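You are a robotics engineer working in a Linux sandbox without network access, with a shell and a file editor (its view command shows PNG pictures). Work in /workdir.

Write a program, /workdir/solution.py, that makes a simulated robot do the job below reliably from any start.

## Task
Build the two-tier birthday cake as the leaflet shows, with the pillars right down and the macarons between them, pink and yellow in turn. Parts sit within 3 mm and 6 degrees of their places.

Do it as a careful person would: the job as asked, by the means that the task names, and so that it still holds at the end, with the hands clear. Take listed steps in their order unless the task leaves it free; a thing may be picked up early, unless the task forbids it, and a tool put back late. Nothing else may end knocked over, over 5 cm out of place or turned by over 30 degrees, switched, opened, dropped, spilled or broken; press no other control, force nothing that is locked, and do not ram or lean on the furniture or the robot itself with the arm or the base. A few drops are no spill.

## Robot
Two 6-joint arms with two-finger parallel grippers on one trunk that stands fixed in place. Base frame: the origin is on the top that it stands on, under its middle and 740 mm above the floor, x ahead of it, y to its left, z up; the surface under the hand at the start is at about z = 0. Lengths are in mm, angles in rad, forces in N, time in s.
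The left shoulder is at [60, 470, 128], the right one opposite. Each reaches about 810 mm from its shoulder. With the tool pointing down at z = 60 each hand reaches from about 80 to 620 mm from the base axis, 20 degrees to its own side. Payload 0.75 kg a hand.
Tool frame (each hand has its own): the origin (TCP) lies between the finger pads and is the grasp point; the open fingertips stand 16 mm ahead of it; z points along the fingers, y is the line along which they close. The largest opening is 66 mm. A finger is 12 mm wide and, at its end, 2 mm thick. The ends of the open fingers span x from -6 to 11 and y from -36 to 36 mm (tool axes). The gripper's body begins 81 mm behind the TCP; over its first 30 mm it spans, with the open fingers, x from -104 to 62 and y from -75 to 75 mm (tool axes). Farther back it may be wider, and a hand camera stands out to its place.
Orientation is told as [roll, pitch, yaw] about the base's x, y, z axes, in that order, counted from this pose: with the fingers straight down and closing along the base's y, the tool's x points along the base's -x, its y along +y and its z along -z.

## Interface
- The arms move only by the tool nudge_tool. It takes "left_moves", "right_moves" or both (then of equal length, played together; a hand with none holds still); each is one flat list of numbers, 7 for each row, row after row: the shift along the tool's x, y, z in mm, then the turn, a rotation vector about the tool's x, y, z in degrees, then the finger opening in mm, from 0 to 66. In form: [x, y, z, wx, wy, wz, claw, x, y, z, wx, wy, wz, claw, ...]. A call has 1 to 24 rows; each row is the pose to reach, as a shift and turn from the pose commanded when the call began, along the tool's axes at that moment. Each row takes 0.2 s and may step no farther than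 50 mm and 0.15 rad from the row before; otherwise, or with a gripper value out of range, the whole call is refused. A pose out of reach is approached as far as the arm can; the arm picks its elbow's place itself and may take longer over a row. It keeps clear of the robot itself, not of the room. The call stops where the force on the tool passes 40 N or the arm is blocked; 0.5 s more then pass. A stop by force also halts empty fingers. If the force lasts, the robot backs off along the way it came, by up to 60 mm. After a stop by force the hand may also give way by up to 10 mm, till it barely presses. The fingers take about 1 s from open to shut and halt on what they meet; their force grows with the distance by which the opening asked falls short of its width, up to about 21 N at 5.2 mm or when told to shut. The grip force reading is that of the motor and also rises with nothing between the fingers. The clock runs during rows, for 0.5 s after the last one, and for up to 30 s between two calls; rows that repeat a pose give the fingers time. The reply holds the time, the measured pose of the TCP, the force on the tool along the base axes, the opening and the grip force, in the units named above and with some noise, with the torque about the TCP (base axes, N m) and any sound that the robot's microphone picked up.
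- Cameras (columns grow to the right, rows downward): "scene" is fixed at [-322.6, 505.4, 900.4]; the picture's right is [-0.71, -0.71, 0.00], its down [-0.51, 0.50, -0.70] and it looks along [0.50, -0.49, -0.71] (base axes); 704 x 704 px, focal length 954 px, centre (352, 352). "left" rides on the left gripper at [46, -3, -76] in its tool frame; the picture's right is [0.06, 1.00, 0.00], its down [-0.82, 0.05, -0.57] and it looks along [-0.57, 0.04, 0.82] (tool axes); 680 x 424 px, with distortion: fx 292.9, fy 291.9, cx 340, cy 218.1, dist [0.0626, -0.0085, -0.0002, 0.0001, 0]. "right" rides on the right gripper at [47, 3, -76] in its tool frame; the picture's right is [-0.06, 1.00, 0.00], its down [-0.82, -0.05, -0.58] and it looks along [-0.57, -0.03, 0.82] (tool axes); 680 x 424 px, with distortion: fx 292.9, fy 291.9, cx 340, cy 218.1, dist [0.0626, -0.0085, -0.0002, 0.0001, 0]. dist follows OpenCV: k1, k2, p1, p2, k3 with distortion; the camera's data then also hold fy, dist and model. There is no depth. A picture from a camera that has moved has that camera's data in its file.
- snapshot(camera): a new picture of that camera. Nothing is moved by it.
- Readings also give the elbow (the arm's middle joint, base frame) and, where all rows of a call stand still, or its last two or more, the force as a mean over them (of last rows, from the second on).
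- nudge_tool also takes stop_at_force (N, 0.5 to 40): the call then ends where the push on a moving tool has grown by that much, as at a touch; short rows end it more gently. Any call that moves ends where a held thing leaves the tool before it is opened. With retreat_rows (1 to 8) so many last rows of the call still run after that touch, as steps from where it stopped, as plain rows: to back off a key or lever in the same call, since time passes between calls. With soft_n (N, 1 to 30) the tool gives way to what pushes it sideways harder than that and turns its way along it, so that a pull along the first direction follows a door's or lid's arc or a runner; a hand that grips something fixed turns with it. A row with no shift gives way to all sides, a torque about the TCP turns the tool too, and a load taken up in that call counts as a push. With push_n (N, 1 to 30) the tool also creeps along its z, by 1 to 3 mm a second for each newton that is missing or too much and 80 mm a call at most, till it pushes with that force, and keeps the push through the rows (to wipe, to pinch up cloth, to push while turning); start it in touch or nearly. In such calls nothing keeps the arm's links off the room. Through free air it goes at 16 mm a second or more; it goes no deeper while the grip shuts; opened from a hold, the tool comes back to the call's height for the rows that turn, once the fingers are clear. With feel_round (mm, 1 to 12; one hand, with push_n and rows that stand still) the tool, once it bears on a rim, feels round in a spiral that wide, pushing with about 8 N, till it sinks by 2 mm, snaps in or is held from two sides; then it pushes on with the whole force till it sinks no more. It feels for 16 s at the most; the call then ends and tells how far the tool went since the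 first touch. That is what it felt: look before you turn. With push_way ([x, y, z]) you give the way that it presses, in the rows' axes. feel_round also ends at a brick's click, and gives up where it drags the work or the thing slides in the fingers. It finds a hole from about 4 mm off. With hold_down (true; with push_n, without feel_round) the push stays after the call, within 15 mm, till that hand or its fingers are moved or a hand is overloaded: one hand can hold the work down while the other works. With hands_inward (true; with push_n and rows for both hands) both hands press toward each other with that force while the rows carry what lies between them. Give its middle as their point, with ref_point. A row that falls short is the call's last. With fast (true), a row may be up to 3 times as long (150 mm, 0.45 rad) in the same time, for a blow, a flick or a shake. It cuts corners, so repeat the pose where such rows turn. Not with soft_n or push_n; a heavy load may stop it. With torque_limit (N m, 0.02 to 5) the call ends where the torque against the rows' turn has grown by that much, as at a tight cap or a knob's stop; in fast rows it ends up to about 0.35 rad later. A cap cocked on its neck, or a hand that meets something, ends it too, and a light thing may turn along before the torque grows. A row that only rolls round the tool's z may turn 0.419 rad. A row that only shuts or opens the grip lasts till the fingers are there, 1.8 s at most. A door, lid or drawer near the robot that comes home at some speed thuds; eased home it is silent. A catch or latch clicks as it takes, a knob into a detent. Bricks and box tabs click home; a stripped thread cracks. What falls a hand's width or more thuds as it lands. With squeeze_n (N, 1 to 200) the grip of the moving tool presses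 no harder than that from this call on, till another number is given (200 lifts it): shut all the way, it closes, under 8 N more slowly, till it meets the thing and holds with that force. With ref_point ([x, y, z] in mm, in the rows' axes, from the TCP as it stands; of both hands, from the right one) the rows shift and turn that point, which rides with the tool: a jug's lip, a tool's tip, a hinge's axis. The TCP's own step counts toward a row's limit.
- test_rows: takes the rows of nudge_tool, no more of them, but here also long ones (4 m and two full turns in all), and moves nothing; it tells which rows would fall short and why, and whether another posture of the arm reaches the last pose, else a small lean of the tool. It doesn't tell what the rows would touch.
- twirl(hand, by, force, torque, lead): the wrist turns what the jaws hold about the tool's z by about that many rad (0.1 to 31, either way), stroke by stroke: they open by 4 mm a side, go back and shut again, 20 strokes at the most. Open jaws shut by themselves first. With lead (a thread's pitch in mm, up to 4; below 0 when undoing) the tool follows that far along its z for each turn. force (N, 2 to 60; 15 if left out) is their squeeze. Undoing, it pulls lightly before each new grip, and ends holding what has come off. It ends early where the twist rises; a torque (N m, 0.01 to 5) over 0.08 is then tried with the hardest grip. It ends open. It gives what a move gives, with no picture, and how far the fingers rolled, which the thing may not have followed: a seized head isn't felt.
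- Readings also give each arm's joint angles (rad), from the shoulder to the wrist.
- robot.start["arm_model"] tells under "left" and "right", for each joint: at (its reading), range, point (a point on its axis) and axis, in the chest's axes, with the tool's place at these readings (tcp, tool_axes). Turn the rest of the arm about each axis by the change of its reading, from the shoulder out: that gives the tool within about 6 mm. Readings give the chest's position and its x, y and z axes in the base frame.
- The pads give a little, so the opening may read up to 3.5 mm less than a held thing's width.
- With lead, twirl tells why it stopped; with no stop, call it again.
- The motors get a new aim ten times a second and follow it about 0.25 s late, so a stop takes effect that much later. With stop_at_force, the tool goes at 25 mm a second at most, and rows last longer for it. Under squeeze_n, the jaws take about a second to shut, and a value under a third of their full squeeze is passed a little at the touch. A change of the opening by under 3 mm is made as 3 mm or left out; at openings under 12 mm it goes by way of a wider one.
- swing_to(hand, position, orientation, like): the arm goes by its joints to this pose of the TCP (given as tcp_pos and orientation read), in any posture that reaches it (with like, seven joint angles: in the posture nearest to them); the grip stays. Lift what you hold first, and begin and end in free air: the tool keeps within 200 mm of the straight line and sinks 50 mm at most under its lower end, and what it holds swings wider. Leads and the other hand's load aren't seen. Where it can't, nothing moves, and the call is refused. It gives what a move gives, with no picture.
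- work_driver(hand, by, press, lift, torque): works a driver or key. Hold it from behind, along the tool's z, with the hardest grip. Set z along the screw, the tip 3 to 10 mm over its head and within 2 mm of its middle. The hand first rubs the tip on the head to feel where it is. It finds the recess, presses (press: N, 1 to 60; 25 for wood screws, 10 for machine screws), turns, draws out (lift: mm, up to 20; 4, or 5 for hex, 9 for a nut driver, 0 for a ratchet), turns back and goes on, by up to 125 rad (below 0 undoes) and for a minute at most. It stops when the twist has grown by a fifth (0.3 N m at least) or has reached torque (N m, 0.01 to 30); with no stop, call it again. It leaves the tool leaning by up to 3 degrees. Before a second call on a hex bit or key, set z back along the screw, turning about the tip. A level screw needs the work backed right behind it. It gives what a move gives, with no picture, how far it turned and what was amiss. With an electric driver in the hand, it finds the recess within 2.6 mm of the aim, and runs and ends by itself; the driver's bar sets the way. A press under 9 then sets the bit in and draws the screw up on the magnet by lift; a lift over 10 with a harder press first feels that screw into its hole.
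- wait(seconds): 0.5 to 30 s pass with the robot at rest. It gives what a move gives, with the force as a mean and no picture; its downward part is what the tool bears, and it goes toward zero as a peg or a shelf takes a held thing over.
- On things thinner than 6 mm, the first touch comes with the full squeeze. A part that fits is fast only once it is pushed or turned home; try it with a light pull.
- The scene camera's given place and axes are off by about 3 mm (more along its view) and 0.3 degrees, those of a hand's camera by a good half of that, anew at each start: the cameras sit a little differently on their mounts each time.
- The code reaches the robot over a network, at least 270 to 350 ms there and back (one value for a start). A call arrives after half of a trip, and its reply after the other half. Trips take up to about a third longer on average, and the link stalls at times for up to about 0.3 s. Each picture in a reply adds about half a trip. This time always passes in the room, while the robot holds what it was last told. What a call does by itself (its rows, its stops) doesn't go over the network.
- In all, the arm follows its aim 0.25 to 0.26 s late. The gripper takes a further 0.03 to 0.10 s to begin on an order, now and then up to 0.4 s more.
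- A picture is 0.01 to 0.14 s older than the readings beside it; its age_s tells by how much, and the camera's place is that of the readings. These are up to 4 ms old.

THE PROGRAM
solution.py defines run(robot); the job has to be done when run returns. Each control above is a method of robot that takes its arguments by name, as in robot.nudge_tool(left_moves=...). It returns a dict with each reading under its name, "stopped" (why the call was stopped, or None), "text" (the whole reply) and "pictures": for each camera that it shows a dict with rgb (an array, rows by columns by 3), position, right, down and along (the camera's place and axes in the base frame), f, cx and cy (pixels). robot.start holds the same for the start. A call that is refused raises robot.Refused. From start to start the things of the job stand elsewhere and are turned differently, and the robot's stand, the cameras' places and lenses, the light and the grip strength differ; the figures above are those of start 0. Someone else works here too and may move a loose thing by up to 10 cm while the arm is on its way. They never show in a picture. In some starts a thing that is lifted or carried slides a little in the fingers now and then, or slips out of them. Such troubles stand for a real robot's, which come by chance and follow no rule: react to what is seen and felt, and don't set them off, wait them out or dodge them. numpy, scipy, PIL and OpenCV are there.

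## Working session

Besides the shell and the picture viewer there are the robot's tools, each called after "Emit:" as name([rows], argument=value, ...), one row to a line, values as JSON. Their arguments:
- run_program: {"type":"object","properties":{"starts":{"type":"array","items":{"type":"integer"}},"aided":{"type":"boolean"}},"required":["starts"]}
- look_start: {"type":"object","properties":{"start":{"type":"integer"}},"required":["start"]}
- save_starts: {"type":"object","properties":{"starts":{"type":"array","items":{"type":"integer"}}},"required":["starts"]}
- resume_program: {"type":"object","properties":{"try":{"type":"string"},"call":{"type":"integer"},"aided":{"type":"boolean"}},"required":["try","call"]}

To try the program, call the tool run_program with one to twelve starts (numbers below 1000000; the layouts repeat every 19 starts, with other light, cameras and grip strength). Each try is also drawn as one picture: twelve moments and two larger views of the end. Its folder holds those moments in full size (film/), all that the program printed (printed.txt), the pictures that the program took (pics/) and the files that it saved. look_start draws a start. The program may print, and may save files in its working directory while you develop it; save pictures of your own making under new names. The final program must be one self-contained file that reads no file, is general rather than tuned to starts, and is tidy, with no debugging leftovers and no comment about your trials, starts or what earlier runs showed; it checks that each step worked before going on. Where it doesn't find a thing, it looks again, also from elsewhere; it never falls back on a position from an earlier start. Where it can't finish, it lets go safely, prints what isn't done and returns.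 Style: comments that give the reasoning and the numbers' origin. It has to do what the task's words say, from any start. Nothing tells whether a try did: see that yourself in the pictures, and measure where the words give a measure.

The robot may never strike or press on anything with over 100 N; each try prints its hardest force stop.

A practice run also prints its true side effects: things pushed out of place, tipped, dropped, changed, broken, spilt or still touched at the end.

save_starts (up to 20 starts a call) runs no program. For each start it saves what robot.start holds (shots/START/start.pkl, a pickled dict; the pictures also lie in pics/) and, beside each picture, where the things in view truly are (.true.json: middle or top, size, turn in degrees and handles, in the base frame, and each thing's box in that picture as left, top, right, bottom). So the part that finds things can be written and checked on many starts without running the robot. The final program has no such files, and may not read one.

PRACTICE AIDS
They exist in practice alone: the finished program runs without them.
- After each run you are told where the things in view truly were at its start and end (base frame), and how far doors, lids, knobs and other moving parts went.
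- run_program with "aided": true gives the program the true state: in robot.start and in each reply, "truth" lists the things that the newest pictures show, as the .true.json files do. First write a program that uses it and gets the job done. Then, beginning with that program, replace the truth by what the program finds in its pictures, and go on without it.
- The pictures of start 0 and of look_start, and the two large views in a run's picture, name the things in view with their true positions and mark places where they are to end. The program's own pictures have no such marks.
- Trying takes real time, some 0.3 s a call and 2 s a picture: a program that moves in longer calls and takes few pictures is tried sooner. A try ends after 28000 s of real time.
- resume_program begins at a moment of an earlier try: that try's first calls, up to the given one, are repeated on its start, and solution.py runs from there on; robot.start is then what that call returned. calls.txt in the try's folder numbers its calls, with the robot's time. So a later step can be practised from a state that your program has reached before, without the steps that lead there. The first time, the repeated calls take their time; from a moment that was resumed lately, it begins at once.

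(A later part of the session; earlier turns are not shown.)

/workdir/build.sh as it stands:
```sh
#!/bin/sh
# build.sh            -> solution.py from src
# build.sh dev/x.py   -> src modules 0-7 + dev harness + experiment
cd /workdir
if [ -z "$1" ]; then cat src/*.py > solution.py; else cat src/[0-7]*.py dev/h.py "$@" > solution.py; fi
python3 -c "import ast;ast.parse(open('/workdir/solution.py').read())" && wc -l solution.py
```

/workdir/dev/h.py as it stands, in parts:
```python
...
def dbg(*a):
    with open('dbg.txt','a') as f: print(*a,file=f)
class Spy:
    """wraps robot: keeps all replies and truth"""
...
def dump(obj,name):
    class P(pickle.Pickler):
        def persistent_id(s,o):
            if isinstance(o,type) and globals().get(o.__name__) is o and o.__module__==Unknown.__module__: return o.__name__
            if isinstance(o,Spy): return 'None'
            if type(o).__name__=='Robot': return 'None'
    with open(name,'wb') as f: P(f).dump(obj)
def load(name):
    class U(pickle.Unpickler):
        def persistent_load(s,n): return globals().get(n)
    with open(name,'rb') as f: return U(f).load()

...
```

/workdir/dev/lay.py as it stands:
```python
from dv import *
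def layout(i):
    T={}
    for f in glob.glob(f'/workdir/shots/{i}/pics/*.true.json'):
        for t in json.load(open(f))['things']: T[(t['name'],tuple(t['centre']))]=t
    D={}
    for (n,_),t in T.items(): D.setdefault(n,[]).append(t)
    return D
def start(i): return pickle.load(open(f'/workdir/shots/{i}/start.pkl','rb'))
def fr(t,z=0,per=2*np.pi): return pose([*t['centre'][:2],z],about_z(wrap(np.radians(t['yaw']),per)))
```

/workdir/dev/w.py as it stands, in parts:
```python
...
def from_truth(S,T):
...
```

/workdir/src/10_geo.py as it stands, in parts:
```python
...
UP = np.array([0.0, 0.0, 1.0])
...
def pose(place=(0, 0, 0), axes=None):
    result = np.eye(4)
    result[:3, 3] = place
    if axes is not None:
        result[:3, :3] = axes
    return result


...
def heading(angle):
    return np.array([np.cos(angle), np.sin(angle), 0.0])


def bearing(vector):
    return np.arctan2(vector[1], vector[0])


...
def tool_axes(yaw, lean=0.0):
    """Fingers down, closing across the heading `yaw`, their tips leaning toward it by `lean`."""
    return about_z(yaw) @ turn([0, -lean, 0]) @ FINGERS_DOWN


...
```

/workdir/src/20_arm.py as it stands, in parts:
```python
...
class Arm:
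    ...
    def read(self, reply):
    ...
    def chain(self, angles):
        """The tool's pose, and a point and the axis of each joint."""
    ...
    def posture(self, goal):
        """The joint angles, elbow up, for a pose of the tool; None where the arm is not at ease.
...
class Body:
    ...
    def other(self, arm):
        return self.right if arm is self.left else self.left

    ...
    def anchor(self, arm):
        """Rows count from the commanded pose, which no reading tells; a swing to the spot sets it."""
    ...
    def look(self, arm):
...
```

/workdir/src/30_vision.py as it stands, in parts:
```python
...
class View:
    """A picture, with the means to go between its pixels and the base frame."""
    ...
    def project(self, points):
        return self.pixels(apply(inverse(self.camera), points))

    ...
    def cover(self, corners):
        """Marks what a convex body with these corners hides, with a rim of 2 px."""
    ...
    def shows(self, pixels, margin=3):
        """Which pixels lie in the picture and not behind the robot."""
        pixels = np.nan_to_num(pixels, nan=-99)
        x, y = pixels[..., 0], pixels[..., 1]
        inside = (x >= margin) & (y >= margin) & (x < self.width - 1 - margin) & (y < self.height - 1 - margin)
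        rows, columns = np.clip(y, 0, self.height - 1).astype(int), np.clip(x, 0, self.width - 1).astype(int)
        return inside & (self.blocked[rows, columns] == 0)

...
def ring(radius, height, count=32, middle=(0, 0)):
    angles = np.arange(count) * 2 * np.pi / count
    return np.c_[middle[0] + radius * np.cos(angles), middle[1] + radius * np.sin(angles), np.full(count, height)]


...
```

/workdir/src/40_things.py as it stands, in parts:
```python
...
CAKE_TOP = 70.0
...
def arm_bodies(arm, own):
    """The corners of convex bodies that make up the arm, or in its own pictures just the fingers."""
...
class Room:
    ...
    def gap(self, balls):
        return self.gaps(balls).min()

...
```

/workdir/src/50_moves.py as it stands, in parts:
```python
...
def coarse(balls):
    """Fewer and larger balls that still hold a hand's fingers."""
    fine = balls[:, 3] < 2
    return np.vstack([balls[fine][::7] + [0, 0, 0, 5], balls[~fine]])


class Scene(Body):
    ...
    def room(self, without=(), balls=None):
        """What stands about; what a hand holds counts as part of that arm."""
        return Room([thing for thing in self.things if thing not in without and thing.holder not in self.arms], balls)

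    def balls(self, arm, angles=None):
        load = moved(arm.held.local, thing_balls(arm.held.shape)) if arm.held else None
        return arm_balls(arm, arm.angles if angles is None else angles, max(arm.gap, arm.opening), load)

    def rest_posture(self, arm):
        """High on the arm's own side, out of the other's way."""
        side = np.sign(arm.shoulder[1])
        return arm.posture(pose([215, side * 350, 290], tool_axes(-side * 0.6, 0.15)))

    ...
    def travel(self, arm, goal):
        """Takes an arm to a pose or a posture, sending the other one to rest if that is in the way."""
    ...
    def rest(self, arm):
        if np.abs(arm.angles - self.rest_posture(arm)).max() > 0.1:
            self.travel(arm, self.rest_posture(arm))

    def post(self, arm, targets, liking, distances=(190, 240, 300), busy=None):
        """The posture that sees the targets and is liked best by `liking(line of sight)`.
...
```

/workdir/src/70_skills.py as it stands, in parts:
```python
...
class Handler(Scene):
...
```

```bash
cd /workdir; for s in 1 6 7 8 12 13; do echo "== $s"; grep -v "^      fit" runs/029_start$s/dbg.txt | sed 's/np.float64//g; s/\[[^]]*\] //; s/ t [0-9.]* gap/ gap/' | cut -c1-130 | tail -n +5 | grep -v '^---'; done
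```

```text
== 1
shut     gap 11.6 gf 4.3 squash 0.035 (0.83) tip r 52.6 z 4.2 dip 20.2 tilt 0.5 Fz -0.2 
up       gap 13.3 gf 6.8 squash 0.165 (0.84) tip r 51.3 z 9.5 dip 0.9 tilt 8.5 Fz -1.9 
down     gap 10.4 gf 3.3 squash 0.129 (0.83) tip r 50.3 z 6.4 dip 13.2 tilt 7.4 Fz -2.1 
off      gap 26.6 gf 0.1 squash 0.005 (0.87) tip r 110.5 z 28.1 dip 19.9 tilt 0.1 Fz -1.3 
shut     gap 11.6 gf 5.3 squash 0.040 (0.84) tip r 53.0 z 3.9 dip 20.4 tilt 0.4 Fz 1.2 
up       gap 17.3 gf 6.3 squash 0.164 (0.81) tip r 54.8 z 11.1 dip 0.6 tilt 20.2 Fz -1.3 
down     gap 10.9 gf 4.3 squash 0.119 (0.85) tip r 53.3 z 7.5 dip 13.0 tilt 7.9 Fz -2.8 
off      gap 27.1 gf 0.0 squash 0.002 (0.86) tip r 113.9 z 26.5 dip 20.1 tilt 0.0 Fz -1.4 
shut     gap 11.6 gf 3.9 squash 0.032 (0.85) tip r 52.9 z 4.2 dip 20.1 tilt 0.1 Fz 1.0 
up       gap 10.3 gf 8.3 squash 0.188 (0.83) tip r 50.2 z 9.3 dip 0.7 tilt 0.6 Fz -2.7 
down     gap 9.6 gf 6.8 squash 0.161 (0.86) tip r 50.5 z 7.3 dip 13.1 tilt 7.5 Fz -3.8 
off      gap 26.6 gf 0.0 squash -0.002 (0.86) tip r 113.7 z 28.4 dip 19.9 tilt 0.1 Fz -0.7 
shut     gap 11.3 gf 4.4 squash 0.033 (0.85) tip r 51.2 z 4.4 dip 20.0 tilt -0.3 Fz -0.6 
up       gap 9.5 gf 9.6 squash 0.218 (0.84) tip r 48.3 z 8.5 dip 0.6 tilt 0.0 Fz -2.4 
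down     gap 8.7 gf 8.4 squash 0.176 (0.83) tip r 47.8 z 7.1 dip 13.2 tilt 7.3 Fz -3.3 
off      gap 26.7 gf 0.1 squash 0.028 (0.85) tip r 117.3 z 17.0 dip 19.8 tilt 3.9 Fz -1.3 
== 6
shut     gap 10.7 gf 3.7 squash 0.077 (0.80) tip r 52.8 z 3.7 dip 20.3 tilt 0.8 Fz 0.1 
up       gap 12.2 gf 7.0 squash 0.211 (0.83) tip r 53.3 z 7.4 dip 0.7 tilt 6.7 Fz -2.1 
down     gap 10.1 gf 4.8 squash 0.145 (0.82) tip r 51.3 z 6.1 dip 13.3 tilt 6.7 Fz -1.5 
off      gap 27.0 gf 0.1 squash 0.019 (0.84) tip r 116.7 z 25.3 dip 19.8 tilt 0.0 Fz -1.1 
shut     gap 9.6 gf 3.6 squash 0.116 (0.80) tip r 51.9 z 2.8 dip 20.2 tilt 0.1 Fz 1.3 
up       gap 10.4 gf 6.5 squash 0.195 (0.81) tip r 50.4 z 7.0 dip 0.9 tilt 1.9 Fz -1.0 
down     gap 9.6 gf 4.1 squash 0.136 (0.81) tip r 49.8 z 5.5 dip 13.0 tilt 6.4 Fz -3.4 
off      gap 27.3 gf 0.1 squash 0.017 (0.82) tip r 119.1 z 28.8 dip 19.5 tilt 0.1 Fz -0.7 
shut     gap 10.7 gf 4.0 squash 0.085 (0.83) tip r 52.1 z 2.7 dip 20.0 tilt 0.0 Fz -0.1 
up       gap 10.4 gf 6.6 squash 0.197 (0.83) tip r 50.6 z 7.7 dip 0.6 tilt 1.4 Fz -2.5 
down     gap 9.6 gf 4.0 squash 0.147 (0.81) tip r 50.3 z 6.6 dip 12.9 tilt 7.8 Fz -2.9 
off      gap 27.0 gf 0.1 squash 0.017 (0.82) tip r 113.3 z 25.9 dip 19.6 tilt 0.1 Fz -1.4 
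shut     gap 9.6 gf 3.3 squash 0.132 (0.80) tip r 51.9 z 2.2 dip 20.2 tilt 0.4 Fz -0.9 
up       gap 10.7 gf 7.1 squash 0.200 (0.80) tip r 51.4 z 6.9 dip 0.8 tilt 1.9 Fz -3.0 
down     gap 9.6 gf 3.4 squash 0.134 (0.83) tip r 50.3 z 5.7 dip 13.2 tilt 6.9 Fz -2.4 
off      gap 26.7 gf 0.1 squash 0.023 (0.82) tip r 113.5 z 27.0 dip 19.6 tilt 0.0 Fz -0.8 
== 7
shut     gap 10.8 gf 3.4 squash 0.068 (0.80) tip r 51.4 z 4.7 dip 19.9 tilt -0.9 Fz -0.6 
up       gap 12.6 gf 6.6 squash 0.179 (0.84) tip r 51.0 z 8.0 dip 1.0 tilt 7.8 Fz -2.2 
down     gap 10.4 gf 3.3 squash 0.123 (0.81) tip r 49.0 z 6.6 dip 13.0 tilt 5.9 Fz -2.6 
off      gap 27.2 gf 0.1 squash 0.004 (0.81) tip r 116.6 z 27.3 dip 20.2 tilt -0.0 Fz -1.9 
shut     gap 11.4 gf 5.9 squash 0.061 (0.80) tip r 51.3 z 3.6 dip 19.7 tilt -0.5 Fz 0.9 
up       gap 12.8 gf 7.4 squash 0.181 (0.86) tip r 51.4 z 8.4 dip 0.9 tilt 8.4 Fz -1.9 
down     gap 10.6 gf 3.6 squash 0.119 (0.81) tip r 49.5 z 7.3 dip 12.9 tilt 7.1 Fz -3.1 
off      gap 26.6 gf 0.0 squash 0.012 (0.82) tip r 116.3 z 29.5 dip 19.9 tilt -0.1 Fz -1.7 
shut     gap 10.6 gf 2.9 squash 0.087 (0.82) tip r 51.9 z 3.9 dip 20.3 tilt 0.2 Fz -0.4 
up       gap 12.8 gf 7.2 squash 0.189 (0.85) tip r 52.1 z 7.3 dip 0.7 tilt 8.4 Fz -2.7 
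down     gap 10.4 gf 3.3 squash 0.113 (0.81) tip r 49.9 z 6.8 dip 12.8 tilt 6.6 Fz -2.4 
off      gap 26.4 gf 0.1 squash 0.011 (0.84) tip r 116.1 z 28.7 dip 20.2 tilt -0.1 Fz -1.4 
shut     gap 11.8 gf 3.6 squash 0.046 (0.81) tip r 53.0 z 3.6 dip 19.9 tilt -0.6 Fz -0.1 
up       gap 12.6 gf 6.7 squash 0.183 (0.86) tip r 51.3 z 7.7 dip 0.7 tilt 7.3 Fz -2.4 
down     gap 10.4 gf 2.8 squash 0.120 (0.81) tip r 49.3 z 6.2 dip 13.0 tilt 5.9 Fz -2.8 
off      gap 27.2 gf 0.2 squash 0.013 (0.83) tip r 116.9 z 27.3 dip 19.8 tilt -0.1 Fz -0.7 
== 8
shut     gap 9.0 gf 5.1 squash 0.211 (0.43) tip r 48.9 z 1.9 dip 19.9 tilt 3.2 Fz 0.9 
up       gap 10.3 gf 7.0 squash 0.195 (0.80) tip r 49.7 z 8.8 dip 0.8 tilt 1.7 Fz -3.2 
down     gap 9.7 gf 4.1 squash 0.143 (0.72) tip r 47.9 z 8.2 dip 13.1 tilt 7.2 Fz -3.2 
off      gap 26.8 gf 0.0 squash 0.008 (0.81) tip r 113.2 z 27.0 dip 19.7 tilt 0.0 Fz -1.0 
shut     gap 10.6 gf 5.0 squash 0.062 (0.65) tip r 52.3 z 5.5 dip 19.9 tilt 0.1 Fz 1.8 
up       gap 11.2 gf 7.3 squash 0.194 (0.81) tip r 52.7 z 9.2 dip 0.9 tilt 4.1 Fz -1.8 
down     gap 10.1 gf 3.5 squash 0.120 (0.75) tip r 51.1 z 8.5 dip 12.9 tilt 6.1 Fz -3.6 
off      gap 27.3 gf 0.0 squash 0.012 (0.78) tip r 117.7 z 18.9 dip 19.8 tilt 3.5 Fz -2.3 
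== 12
shut     gap 11.1 gf 10.8 squash 0.089 (0.82) tip r 51.0 z 3.1 dip 19.8 tilt -0.1 Fz 0.0 
up       gap 10.8 gf 7.3 squash 0.190 (0.81) tip r 49.0 z 8.5 dip 0.7 tilt 1.5 Fz -1.0 
down     gap 9.8 gf 4.7 squash 0.153 (0.84) tip r 49.6 z 6.3 dip 12.7 tilt 6.8 Fz -3.5 
off      gap 26.7 gf 0.0 squash 0.019 (0.84) tip r 117.7 z 27.7 dip 19.7 tilt 0.1 Fz -0.7 
shut     gap 10.6 gf 11.0 squash 0.100 (0.82) tip r 51.8 z 3.1 dip 19.8 tilt -0.3 Fz 0.3 
up       gap 10.4 gf 7.3 squash 0.191 (0.83) tip r 49.8 z 7.4 dip 0.6 tilt 0.9 Fz -1.7 
down     gap 9.5 gf 4.2 squash 0.139 (0.83) tip r 50.3 z 6.1 dip 13.0 tilt 7.2 Fz -3.1 
off      gap 26.5 gf 0.1 squash 0.019 (0.83) tip r 119.3 z 26.5 dip 19.8 tilt 0.1 Fz -0.6 
shut     gap 11.3 gf 2.8 squash 0.060 (0.83) tip r 53.4 z 2.1 dip 20.0 tilt -0.2 Fz 0.3 
up       gap 10.2 gf 7.3 squash 0.195 (0.81) tip r 50.1 z 7.2 dip 0.5 tilt 0.5 Fz -1.4 
down     gap 9.4 gf 4.6 squash 0.145 (0.83) tip r 50.1 z 5.7 dip 13.0 tilt 7.3 Fz -2.9 
off      gap 27.4 gf 0.1 squash 0.026 (0.83) tip r 121.4 z 27.1 dip 19.5 tilt 0.1 Fz -1.3 
shut     gap 9.5 gf 3.4 squash 0.100 (0.83) tip r 51.7 z 3.0 dip 20.0 tilt -0.6 Fz 0.2 
up       gap 10.6 gf 6.6 squash 0.189 (0.82) tip r 50.3 z 7.7 dip 0.6 tilt 1.4 Fz -1.5 
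down     gap 9.8 gf 4.4 squash 0.154 (0.84) tip r 50.7 z 5.6 dip 12.8 tilt 7.5 Fz -2.9 
off      gap 26.7 gf 0.2 squash 0.020 (0.84) tip r 120.2 z 28.4 dip 19.9 tilt 0.1 Fz -0.5 
== 13
shut     gap 11.7 gf 3.9 squash 0.044 (0.83) tip r 52.2 z 3.5 dip 20.1 tilt 0.2 Fz -0.7 
up       gap 9.8 gf 8.6 squash 0.223 (0.84) tip r 49.2 z 7.8 dip 0.8 tilt 1.2 Fz -0.6 
down     gap 9.0 gf 4.8 squash 0.189 (0.84) tip r 49.1 z 6.4 dip 13.3 tilt 6.9 Fz -3.0 
off      gap 26.9 gf 0.2 squash 0.043 (0.85) tip r 116.9 z 27.2 dip 20.1 tilt 0.1 Fz -1.0 
```

```bash
cd /workdir
cat dev/dv.py; cat dev/b3.py; cat > dev/c1.py <<'E'
import sys,pickle,glob
exec(''.join(open(f).read() for f in sorted(glob.glob('/workdir/src/[0-7]*.py'))))
np.set_printoptions(suppress=True,linewidth=200,precision=2)
for k in range(19):
    st=pickle.load(open('/workdir/shots/%d/start.pkl'%k,'rb'))
    print(k,st['left_tcp_pos'],st['right_tcp_pos'],np.round(st['pictures']['scene']['position']),round(st['pictures']['scene']['f']),np.round(st['chest position']))
E
python3 dev/c1.py
```

```text
"""dev helpers: load src modules, draw overlays"""
import sys,os,glob,pickle,json
import numpy as np, cv2
np.set_printoptions(suppress=True,linewidth=200,precision=2)
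for f in sorted(glob.glob('/workdir/src/[0-7]*.py')): exec(compile(open(f).read(),f,'exec'))
exec(open('/workdir/dev/h.py').read()); SAVE_FITS=False
def overlay(view,things,views=None,sc=2,box=None):
    im=cv2.resize(np.clip(view.rgb,0,255).astype(np.uint8),None,fx=sc,fy=sc,interpolation=cv2.INTER_CUBIC)[...,::-1].copy()
    for t in things:
        fr=t.drawn(views or [view]); pts,nr,num=outline(view,t.pieces,fr)
        if not len(pts): continue
        px=view.project(apply(fr,pts)); e,g=seek_edges(view,px,nr,np.array([t.pieces[n][0] for n in num]),2)
        for p,q,ok in zip(px,e,g):
            cv2.circle(im,tuple(int(v) for v in np.round((p+.5)*sc-.5)),1,(0,255,0) if ok and np.linalg.norm(p-q)<1.3 else (0,0,255),-1)
    if view.blocked.any():
        cs,_=cv2.findContours(cv2.resize(view.blocked,None,fx=sc,fy=sc,interpolation=cv2.INTER_NEAREST),cv2.RETR_LIST,cv2.CHAIN_APPROX_SIMPLE); cv2.drawContours(im,cs,-1,(255,255,0),1)
    if box: im=im[int(box[1]*sc):int(box[3]*sc),int(box[0]*sc):int(box[2]*sc)]
    return im
def sheet(ims,cols,out):
    H=max(i.shape[0] for i in ims);W=max(i.shape[1] for i in ims)
    rows=-(-len(ims)//cols); M=np.zeros((H*rows,W*cols,3),np.uint8)
    for k,i in enumerate(ims): M[k//cols*H:k//cols*H+i.shape[0],k%cols*W:k%cols*W+i.shape[1]]=i
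    cv2.imwrite(out,M)
def measure(views,make,x0,sig,things,iters=6,also=(),reach=2):
    """fit shape numbers x (make(x) sets things' pieces) by alternating with pose fits: coordinate search on edge misses"""
    from scipy.optimize import least_squares
    x=np.array(x0,float)
    for it in range(iters):
        make(x); M=[]
        for v in views:
            for t in things:
                fr=t.frame([v]); pts,nr,num=outline(v,t.pieces,fr)
                if len(pts)<5: continue
                e,g=seek_edges(v,v.project(apply(fr,pts)),nr,np.array([t.pieces[n][0] for n in num]),reach)
                # each point follows its two nearest corners (segment) 
                W=[]
                for p,n in zip(pts[g],num[g]):
                    C=t.pieces[n][1]; D=C-p; d=np.linalg.norm(D,axis=1)+1e-9; U=D/d[:,None]; G=U@U.T; G=G+1e-6*(d[:,None]+d[None]); a,b=np.unravel_index(G.argmin(),G.shape); W.append((n,a,b,d[a]/(d[a]+d[b])))
                if W: M.append((v,t,W,nr[g],e[g]))
        us=[v.error for v in views]+[t.error for t in things]; 
        u0=[u.value.copy() for u in us]
        def res(y):
            make(y[:len(x)]); out=[(y[:len(x)]-x0)/sig]
            for k,u in enumerate(us):
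                u.value=y[len(x)+6*k:len(x)+6*k+6].copy(); out.append(u.value/(VIEW_SPREAD*3 if k<len(views) else things[k-len(views)].sp))
            for v,t,W,nr,e in M:
                off=np.r_[0,np.cumsum([len(p[1]) for p in t.pieces])]; C=np.vstack([p[1] for p in t.pieces]); W=np.array(W); n=W[:,0].astype(int)
                P=C[off[n]+W[:,1].astype(int)]*(1-W[:,3:])+C[off[n]+W[:,2].astype(int)]*W[:,3:]
                out.append(np.nan_to_num(((v.project(apply(t.frame([v]),P))-e)*nr).sum(1))/0.5)
            return np.concatenate(out)
        y0=np.r_[x,np.concatenate(u0)]
        sc=np.r_[sig,np.tile(VIEW_SPREAD,len(views)),np.concatenate([t.sp for t in things])]; y=y0
        for _ in range(2):
            r=res(y); J=np.array([(res(y+0.01*sc*e)-r)/.01 for e in np.eye(len(y))]).T; w=1/(1+(r/1.5)**2); w[:len(y)]=1
            y=y-sc*np.linalg.solve(J.T@(J*w[:,None]),J.T@(w*r))
        r=res(y); x=y[:len(x)]
        if it==iters-1: print(it,x,'med %.2f'%(0.5*np.median(abs(r))),len(r))
    return x
def measure2(groups,make,x0,sig,iters=6,reach=2,room=None,vs=1):
    """groups: list of (views, things); shape numbers x shared"""
    x=np.array(x0,float); views=[v for g in groups for v in g[0]]; things=list({id(t):t for g in groups for t in g[1]}.values())
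    for it in range(iters):
        make(x); M=[]
        for gv,gt in groups:
          for v in gv:
            for t in gt:
                fr=t.frame([v]); pts,nr,num=outline(v,t.pieces,fr)
                if room is not None and len(pts): ok=room.in_sight(v.camera[:3,3],apply(fr,pts),t); pts,nr,num=pts[ok],nr[ok],num[ok]
                if len(pts)<5: continue
                e,g=seek_edges(v,v.project(apply(fr,pts)),nr,np.array([t.pieces[n][0] for n in num]),reach if it>1 else 2*reach)
                W=[]
                for p,n in zip(pts[g],num[g]):
                    C=t.pieces[n][1]; D=C-p; d=np.linalg.norm(D,axis=1)+1e-9; U=D/d[:,None]; G=U@U.T; G=G+1e-6*(d[:,None]+d[None]); a,b=np.unravel_index(G.argmin(),G.shape); W.append((n,a,b,d[a]/(d[a]+d[b])))
                if W: M.append((v,t,W,nr[g],e[g]))
        us=[v.error for v in views]+[t.error for t in things]
        u0=[u.value.copy() for u in us]
        def res(y):
            make(y[:len(x)]); out=[(y[:len(x)]-x0)/sig]
            for k,u in enumerate(us):
                u.value=y[len(x)+6*k:len(x)+6*k+6].copy(); out.append(u.value/(VIEW_SPREAD*vs if k<len(views) else things[k-len(views)].sp))
            for v,t,W,nr,e in M:
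                off=np.r_[0,np.cumsum([len(p[1]) for p in t.pieces])]; C=np.vstack([p[1] for p in t.pieces]); W=np.array(W); n=W[:,0].astype(int)
                P=C[off[n]+W[:,1].astype(int)]*(1-W[:,3:])+C[off[n]+W[:,2].astype(int)]*W[:,3:]
                out.append(np.nan_to_num(((v.project(apply(t.frame([v]),P))-e)*nr).sum(1))/0.5)
            return np.concatenate(out)
        y=np.r_[x,np.concatenate(u0)]
        sc=np.r_[sig,np.tile(VIEW_SPREAD,len(views)),np.concatenate([t.sp for t in things])]
        for _ in range(2):
            r=res(y); J=np.array([(res(y+0.01*sc*e)-r)/.01 for e in np.eye(len(y))]).T; w=1/(1+(r/1.5)**2); w[:len(y)]=1
            y=y-sc*np.linalg.solve(J.T@(J*w[:,None]),J.T@(w*r))
        r=res(y); x=y[:len(x)]
        if it==iters-1: print(it,x,'med %.2f'%(0.5*np.median(abs(r))),len(r))
    return x
def cut(v,things,centre,w=180,h=260,sc=2,views=None):
    c=v.project(np.array(centre,float)); x,y=int(np.clip(c[0]-w/2,0,v.width-w)),int(np.clip(c[1]-h/2,0,v.height-h))
    return overlay(v,things,views,sc=sc,box=(x,y,x+w,y+h))
from lay import *
import time
exec(open('/workdir/dev/w.py').read())
class Rb: pass
for i in map(int,sys.argv[1:]):
    r=Rb(); r.start=start(i); S=Handler(r); from_truth(S,layout(i)); print('layout',i)
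    if not hasattr(S,'star'): S.star=Thing(STAR,pose([200,300,6],turn([1.6,0,0]))); S.things.append(S.star)
    for things,base,seat in steps(S):
        t0=time.time()
        try:
            t,arm,tool=S.choose_pick([t for t in things if t.holder is not base],base.frame()@seat)
            g=inverse(t.frame())@tool; e=best_setting(arm,S.room([t]),t.shape,base.frame()@seat,g)
            print('  ',t.shape.name,arm.side,apply(g,PAD),'lean %.0f'%np.degrees(np.arctan2(-g[2,0],-g[2,2])),'set %.1f'%e[0],'%.1fs'%(time.time()-t0))
        except Trouble as e: print('  !!',e); t=[t for t in things if t.holder is not base][0]
        except IndexError: continue
        t.put(base.frame()@seat,base)
0 [337.4, 103.9, 233.7] [310.5, -168.7, 287.9] [-323.  505.  900.] 954 [  0.  -0. 128.]
1 [345.0, 236.1, 235.3] [340.8, -87.5, 234.1] [-306. -420.  650.] 589 [  0.   0. 128.]
2 [287.4, 13.4, 234.3] [303.5, -288.1, 290.1] [ -71.  120. 1330.] 967 [ -0.   0. 128.]
3 [309.6, 172.0, 281.0] [319.1, -150.8, 235.1] [-185.  413.  884.] 802 [  0.   0. 128.]
4 [331.1, 122.7, 234.3] [328.5, -127.1, 263.6] [-386. -582.  558.] 695 [ -0.  -0. 128.]
5 [317.9, 153.7, 234.9] [334.2, -110.6, 234.4] [-188. -372.  907.] 690 [  0.  -0. 128.]
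6 [328.7, 128.3, 234.4] [352.7, -223.6, 235.7] [102. 575. 768.] 784 [  0.   0. 128.]
7 [361.7, 290.9, 265.5] [348.9, -48.4, 233.6] [-425. -982. 1360.] 967 [  0.   0. 128.]
8 [334.6, 111.6, 234.3] [307.5, -174.2, 281.5] [ -33. -125. 1030.] 671 [  0.   0. 128.]
9 [271.5, 228.2, 321.1] [348.3, -47.8, 233.1] [  64. -432.  904.] 685 [  0.   0. 128.]
10 [281.4, 65.1, 274.4] [309.6, -169.1, 236.3] [-350. -553.  666.] 967 [ -0.   0. 128.]
11 [311.6, 168.6, 280.1] [330.5, -122.1, 258.8] [-120. -123. 1012.] 703 [  0.   0. 128.]
12 [284.3, 48.3, 264.1] [321.2, -268.7, 282.2] [ -427. -1082.  1325.] 967 [  0.   0. 128.]
13 [282.3, 59.9, 273.8] [304.4, -180.0, 235.5] [ 38. 466. 875.] 723 [  0.   0. 128.]
14 [348.0, 54.2, 233.4] [308.6, -170.9, 235.3] [-255. -434.  898.] 773 [ -0.   0. 128.]
15 [341.4, 86.7, 234.0] [357.1, -216.0, 235.9] [ -51. -686.  773.] 778 [  0.   0. 128.]
16 [325.7, 135.7, 234.9] [329.6, -124.8, 266.0] [-671.  601.  986.] 845 [  0.  -0. 128.]
17 [355.1, 220.8, 235.2] [341.0, -86.3, 233.4] [ -37. -428.  914.] 678 [ -0.   0. 128.]
18 [305.6, 179.6, 275.9] [320.2, -147.1, 236.0] [-154.  164. 1036.] 762 [ -0.  -0. 128.]
```

```bash
cd /workdir; cat dev/lay.py; cat > dev/c2.py <<'E'
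from lay import *
class Rb: pass
r=Rb(); r.start=start(0); S=Handler(r)
OUT=[(100,250,0,0.0),(300,220,-15,0.05),(260,460,-90,0.1),(250,230,-90,0.1),(330,150,-165,0.05)]
g=np.array([(x,y,0) for x in range(600,-81,-40) for y in range(560,-561,-40)],float); cov=np.zeros(len(g),int)
for arm in S.arms:
    s=np.sign(arm.shoulder[1])
    for x,y,yaw,lean in OUT:
        T=pose([x,s*y,315],tool_axes(s*np.radians(yaw),lean)); q=arm.posture(T); print(arm.side,x,y,yaw,q)
        if q is None: continue
        arm.angles=q; arm.read_pose=arm.chain(q)[0]; cam=T@arm.mount
        p=dict(r.start['pictures'][arm.side]); p.update(position=cam[:3,3],right=cam[:3,0],down=cam[:3,1],along=cam[:3,2])
        v=View(p,1,arm)
        for b in arm_bodies(arm,True): v.cover(b)
        cov+=v.shows(v.project(g))&(np.linalg.norm(g-cam[:3,3],axis=1)<620)
        o=S.other(arm); print('    gap',S.room(balls=coarse(S.balls(o,S.rest_posture(o)))).gap(S.balls(arm,q)).round(),'cake',[v.shows(v.project(ring(95,60,24,c))).mean().round(1) for c in((190,-10),(370,0),(290,-90),(300,60))])
    arm.angles=S.rest_posture(arm)
print(cov.reshape(-1,29))
E
cd dev; python3 c2.py
```

```text
from dv import *
def layout(i):
    T={}
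    for f in glob.glob(f'/workdir/shots/{i}/pics/*.true.json'):
        for t in json.load(open(f))['things']: T[(t['name'],tuple(t['centre']))]=t
    D={}
    for (n,_),t in T.items(): D.setdefault(n,[]).append(t)
    return D
def start(i): return pickle.load(open(f'/workdir/shots/{i}/start.pkl','rb'))
def fr(t,z=0,per=2*np.pi): return pose([*t['centre'][:2],z],about_z(wrap(np.radians(t['yaw']),per)))
left 100 250 0 [ 1.39 -0.41  1.68  0.    1.87  1.39]
    gap 178.0 cake [np.float64(0.5), np.float64(0.2), np.float64(0.2), np.float64(0.5)]
left 300 220 -15 [ 0.82 -0.03  1.32 -0.03  1.82  0.55]
    gap 179.0 cake [np.float64(0.3), np.float64(0.7), np.float64(0.3), np.float64(0.6)]
left 260 460 -90 [-0.05 -0.48  1.74  0.1   1.89 -1.59]
    gap 175.0 cake [np.float64(1.0), np.float64(1.0), np.float64(1.0), np.float64(1.0)]
left 250 230 -90 [ 0.86 -0.19  1.49  0.07  1.76 -0.7 ]
    gap 182.0 cake [np.float64(0.8), np.float64(0.7), np.float64(1.0), np.float64(0.9)]
left 330 150 -165 [ 0.85  0.31  0.86  0.05  2.   -2.01]
    gap 160.0 cake [np.float64(0.8), np.float64(0.6), np.float64(0.6), np.float64(0.8)]
right 100 250 0 [ 1.39 -0.4   1.68  0.    1.87  1.39]
    gap 178.0 cake [np.float64(0.6), np.float64(0.2), np.float64(0.5), np.float64(0.2)]
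right 300 220 -15 [ 0.82 -0.03  1.31 -0.03  1.82  0.55]
    gap 179.0 cake [np.float64(0.3), np.float64(0.7), np.float64(0.6), np.float64(0.4)]
right 260 460 -90 [-0.05 -0.48  1.74  0.1   1.89 -1.59]
    gap 175.0 cake [np.float64(1.0), np.float64(1.0), np.float64(1.0), np.float64(1.0)]
right 250 230 -90 [ 0.86 -0.19  1.49  0.07  1.76 -0.7 ]
    gap 182.0 cake [np.float64(0.8), np.float64(0.7), np.float64(0.9), np.float64(1.0)]
right 330 150 -165 [ 0.85  0.31  0.86  0.05  2.   -2.01]
    gap 160.0 cake [np.float64(0.8), np.float64(0.6), np.float64(1.0), np.float64(0.7)]
[[0 0 1 1 1 1 2 2 2 2 2 2 3 3 2 3 3 2 2 2 2 2 2 1 1 1 1 0 0]
 [1 1 1 1 1 1 2 2 2 2 2 2 2 2 2 2 2 2 2 2 2 2 2 1 1 1 1 1 1]
 [1 1 2 2 1 2 2 2 3 3 3 2 2 1 2 1 2 2 3 3 3 2 2 2 1 2 2 1 1]
 [1 1 2 3 3 2 3 2 3 3 3 5 3 2 0 2 3 5 3 3 3 2 3 3 3 3 2 1 1]
 [1 1 3 3 3 3 3 2 3 4 6 6 5 1 0 1 5 6 6 3 3 2 3 3 3 3 3 1 1]
 [1 1 2 3 3 3 3 3 5 5 6 6 5 3 4 4 6 6 6 5 5 3 3 3 3 3 2 1 1]
 [1 1 2 3 3 3 3 4 6 6 8 8 8 7 6 7 8 8 8 6 5 4 3 3 3 3 2 1 1]
 [0 0 1 2 3 3 3 5 6 7 8 8 7 7 6 7 7 8 8 7 6 5 3 3 3 2 1 0 0]
 [0 0 0 1 2 3 3 5 6 7 8 8 7 7 6 7 7 8 8 6 6 5 3 3 2 1 0 0 0]
 [1 0 1 2 2 3 3 3 4 5 6 6 7 7 8 7 7 6 6 5 4 3 3 3 2 2 1 1 1]
 [1 1 2 3 3 3 3 3 4 4 6 6 6 6 6 6 6 6 6 4 4 3 3 3 3 3 2 1 1]
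 [1 1 2 3 3 3 3 3 3 4 5 6 6 7 6 7 6 6 5 4 4 3 3 3 3 3 2 1 1]
 [1 2 2 3 3 3 2 1 2 4 5 5 7 6 6 6 7 6 5 4 2 1 2 3 3 3 2 2 1]
 [1 2 2 3 2 2 2 1 1 3 5 6 7 4 4 4 7 6 5 3 1 1 2 2 3 3 2 2 1]
 [1 0 0 1 1 1 1 0 1 2 3 3 3 2 2 2 4 3 3 2 1 0 1 1 1 1 0 1 1]
 [0 0 0 1 1 1 1 1 1 2 2 3 3 2 2 2 3 3 2 2 1 1 1 1 1 1 0 0 0]
 [0 0 0 1 1 1 1 1 1 2 2 2 2 2 2 3 2 2 2 2 1 1 1 1 1 1 0 0 0]
 [0 0 0 1 1 1 1 1 1 2 2 2 2 2 0 2 2 2 2 2 1 1 1 1 1 1 0 0 0]]
```

```bash
cd /workdir; cat > dev/e12.py <<'E'
OUT=[(100,250,0,0.0),(300,220,-15,0.05),(330,150,-165,0.05),(250,230,-90,0.1),(260,460,-90,0.1)]
def run(robot):
    R=Spy(robot); S=Handler(R); D={}
    try:
        for a in S.arms: S.anchor(a)
        for a in S.arms: S.rest(a)
        D['scene']=[R.snapshot(camera='scene')['pictures']['scene']]; D['views']=[]
        for arm in S.arms:
            s=np.sign(arm.shoulder[1])
            for x,y,yaw,lean in OUT:
                S.travel(arm,pose([x,s*y,315],tool_axes(s*np.radians(yaw),lean))); D['views'].append(S.look(arm))
            S.rest(arm)
        D['scene'].append(R.snapshot(camera='scene')['pictures']['scene'])
        D['rest']=[a.angles for a in S.arms]; D['t']=R.t
        keep=list(S.things); from_truth(S,R.truth); D['close']=[]
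        for arm in S.arms:
            toward = bearing(S.cake.place - arm.shoulder)
            for swing, tilt in ((0, 0.8), (-1.2, 0.6), (1.2, 0.6), (0, 0.3), (0.6, 0.5), (-0.6, 1.0)):
                wanted = heading(toward + swing) * np.sin(tilt) - UP * np.cos(tilt)
                angles = S.post(arm, S.cake.place + UP * (CAKE_TOP + 5), lambda sight: 12 * sight @ wanted, (230, 280))
                if angles is not None:
                    S.travel(arm, angles); D['close'].append(S.look(arm))
    except Exception: dbg(traceback.format_exc()[-900:])
    for v in D['views']+D.get('close',[]): v.rgb=None
    D['S']=S; D['truth']=R.truth; D['start']={k:v for k,v in robot.start.items()}; dump(D,'sv.pkl')
E
./build.sh dev/w.py dev/e12.py
```

```text
1696 solution.py
```

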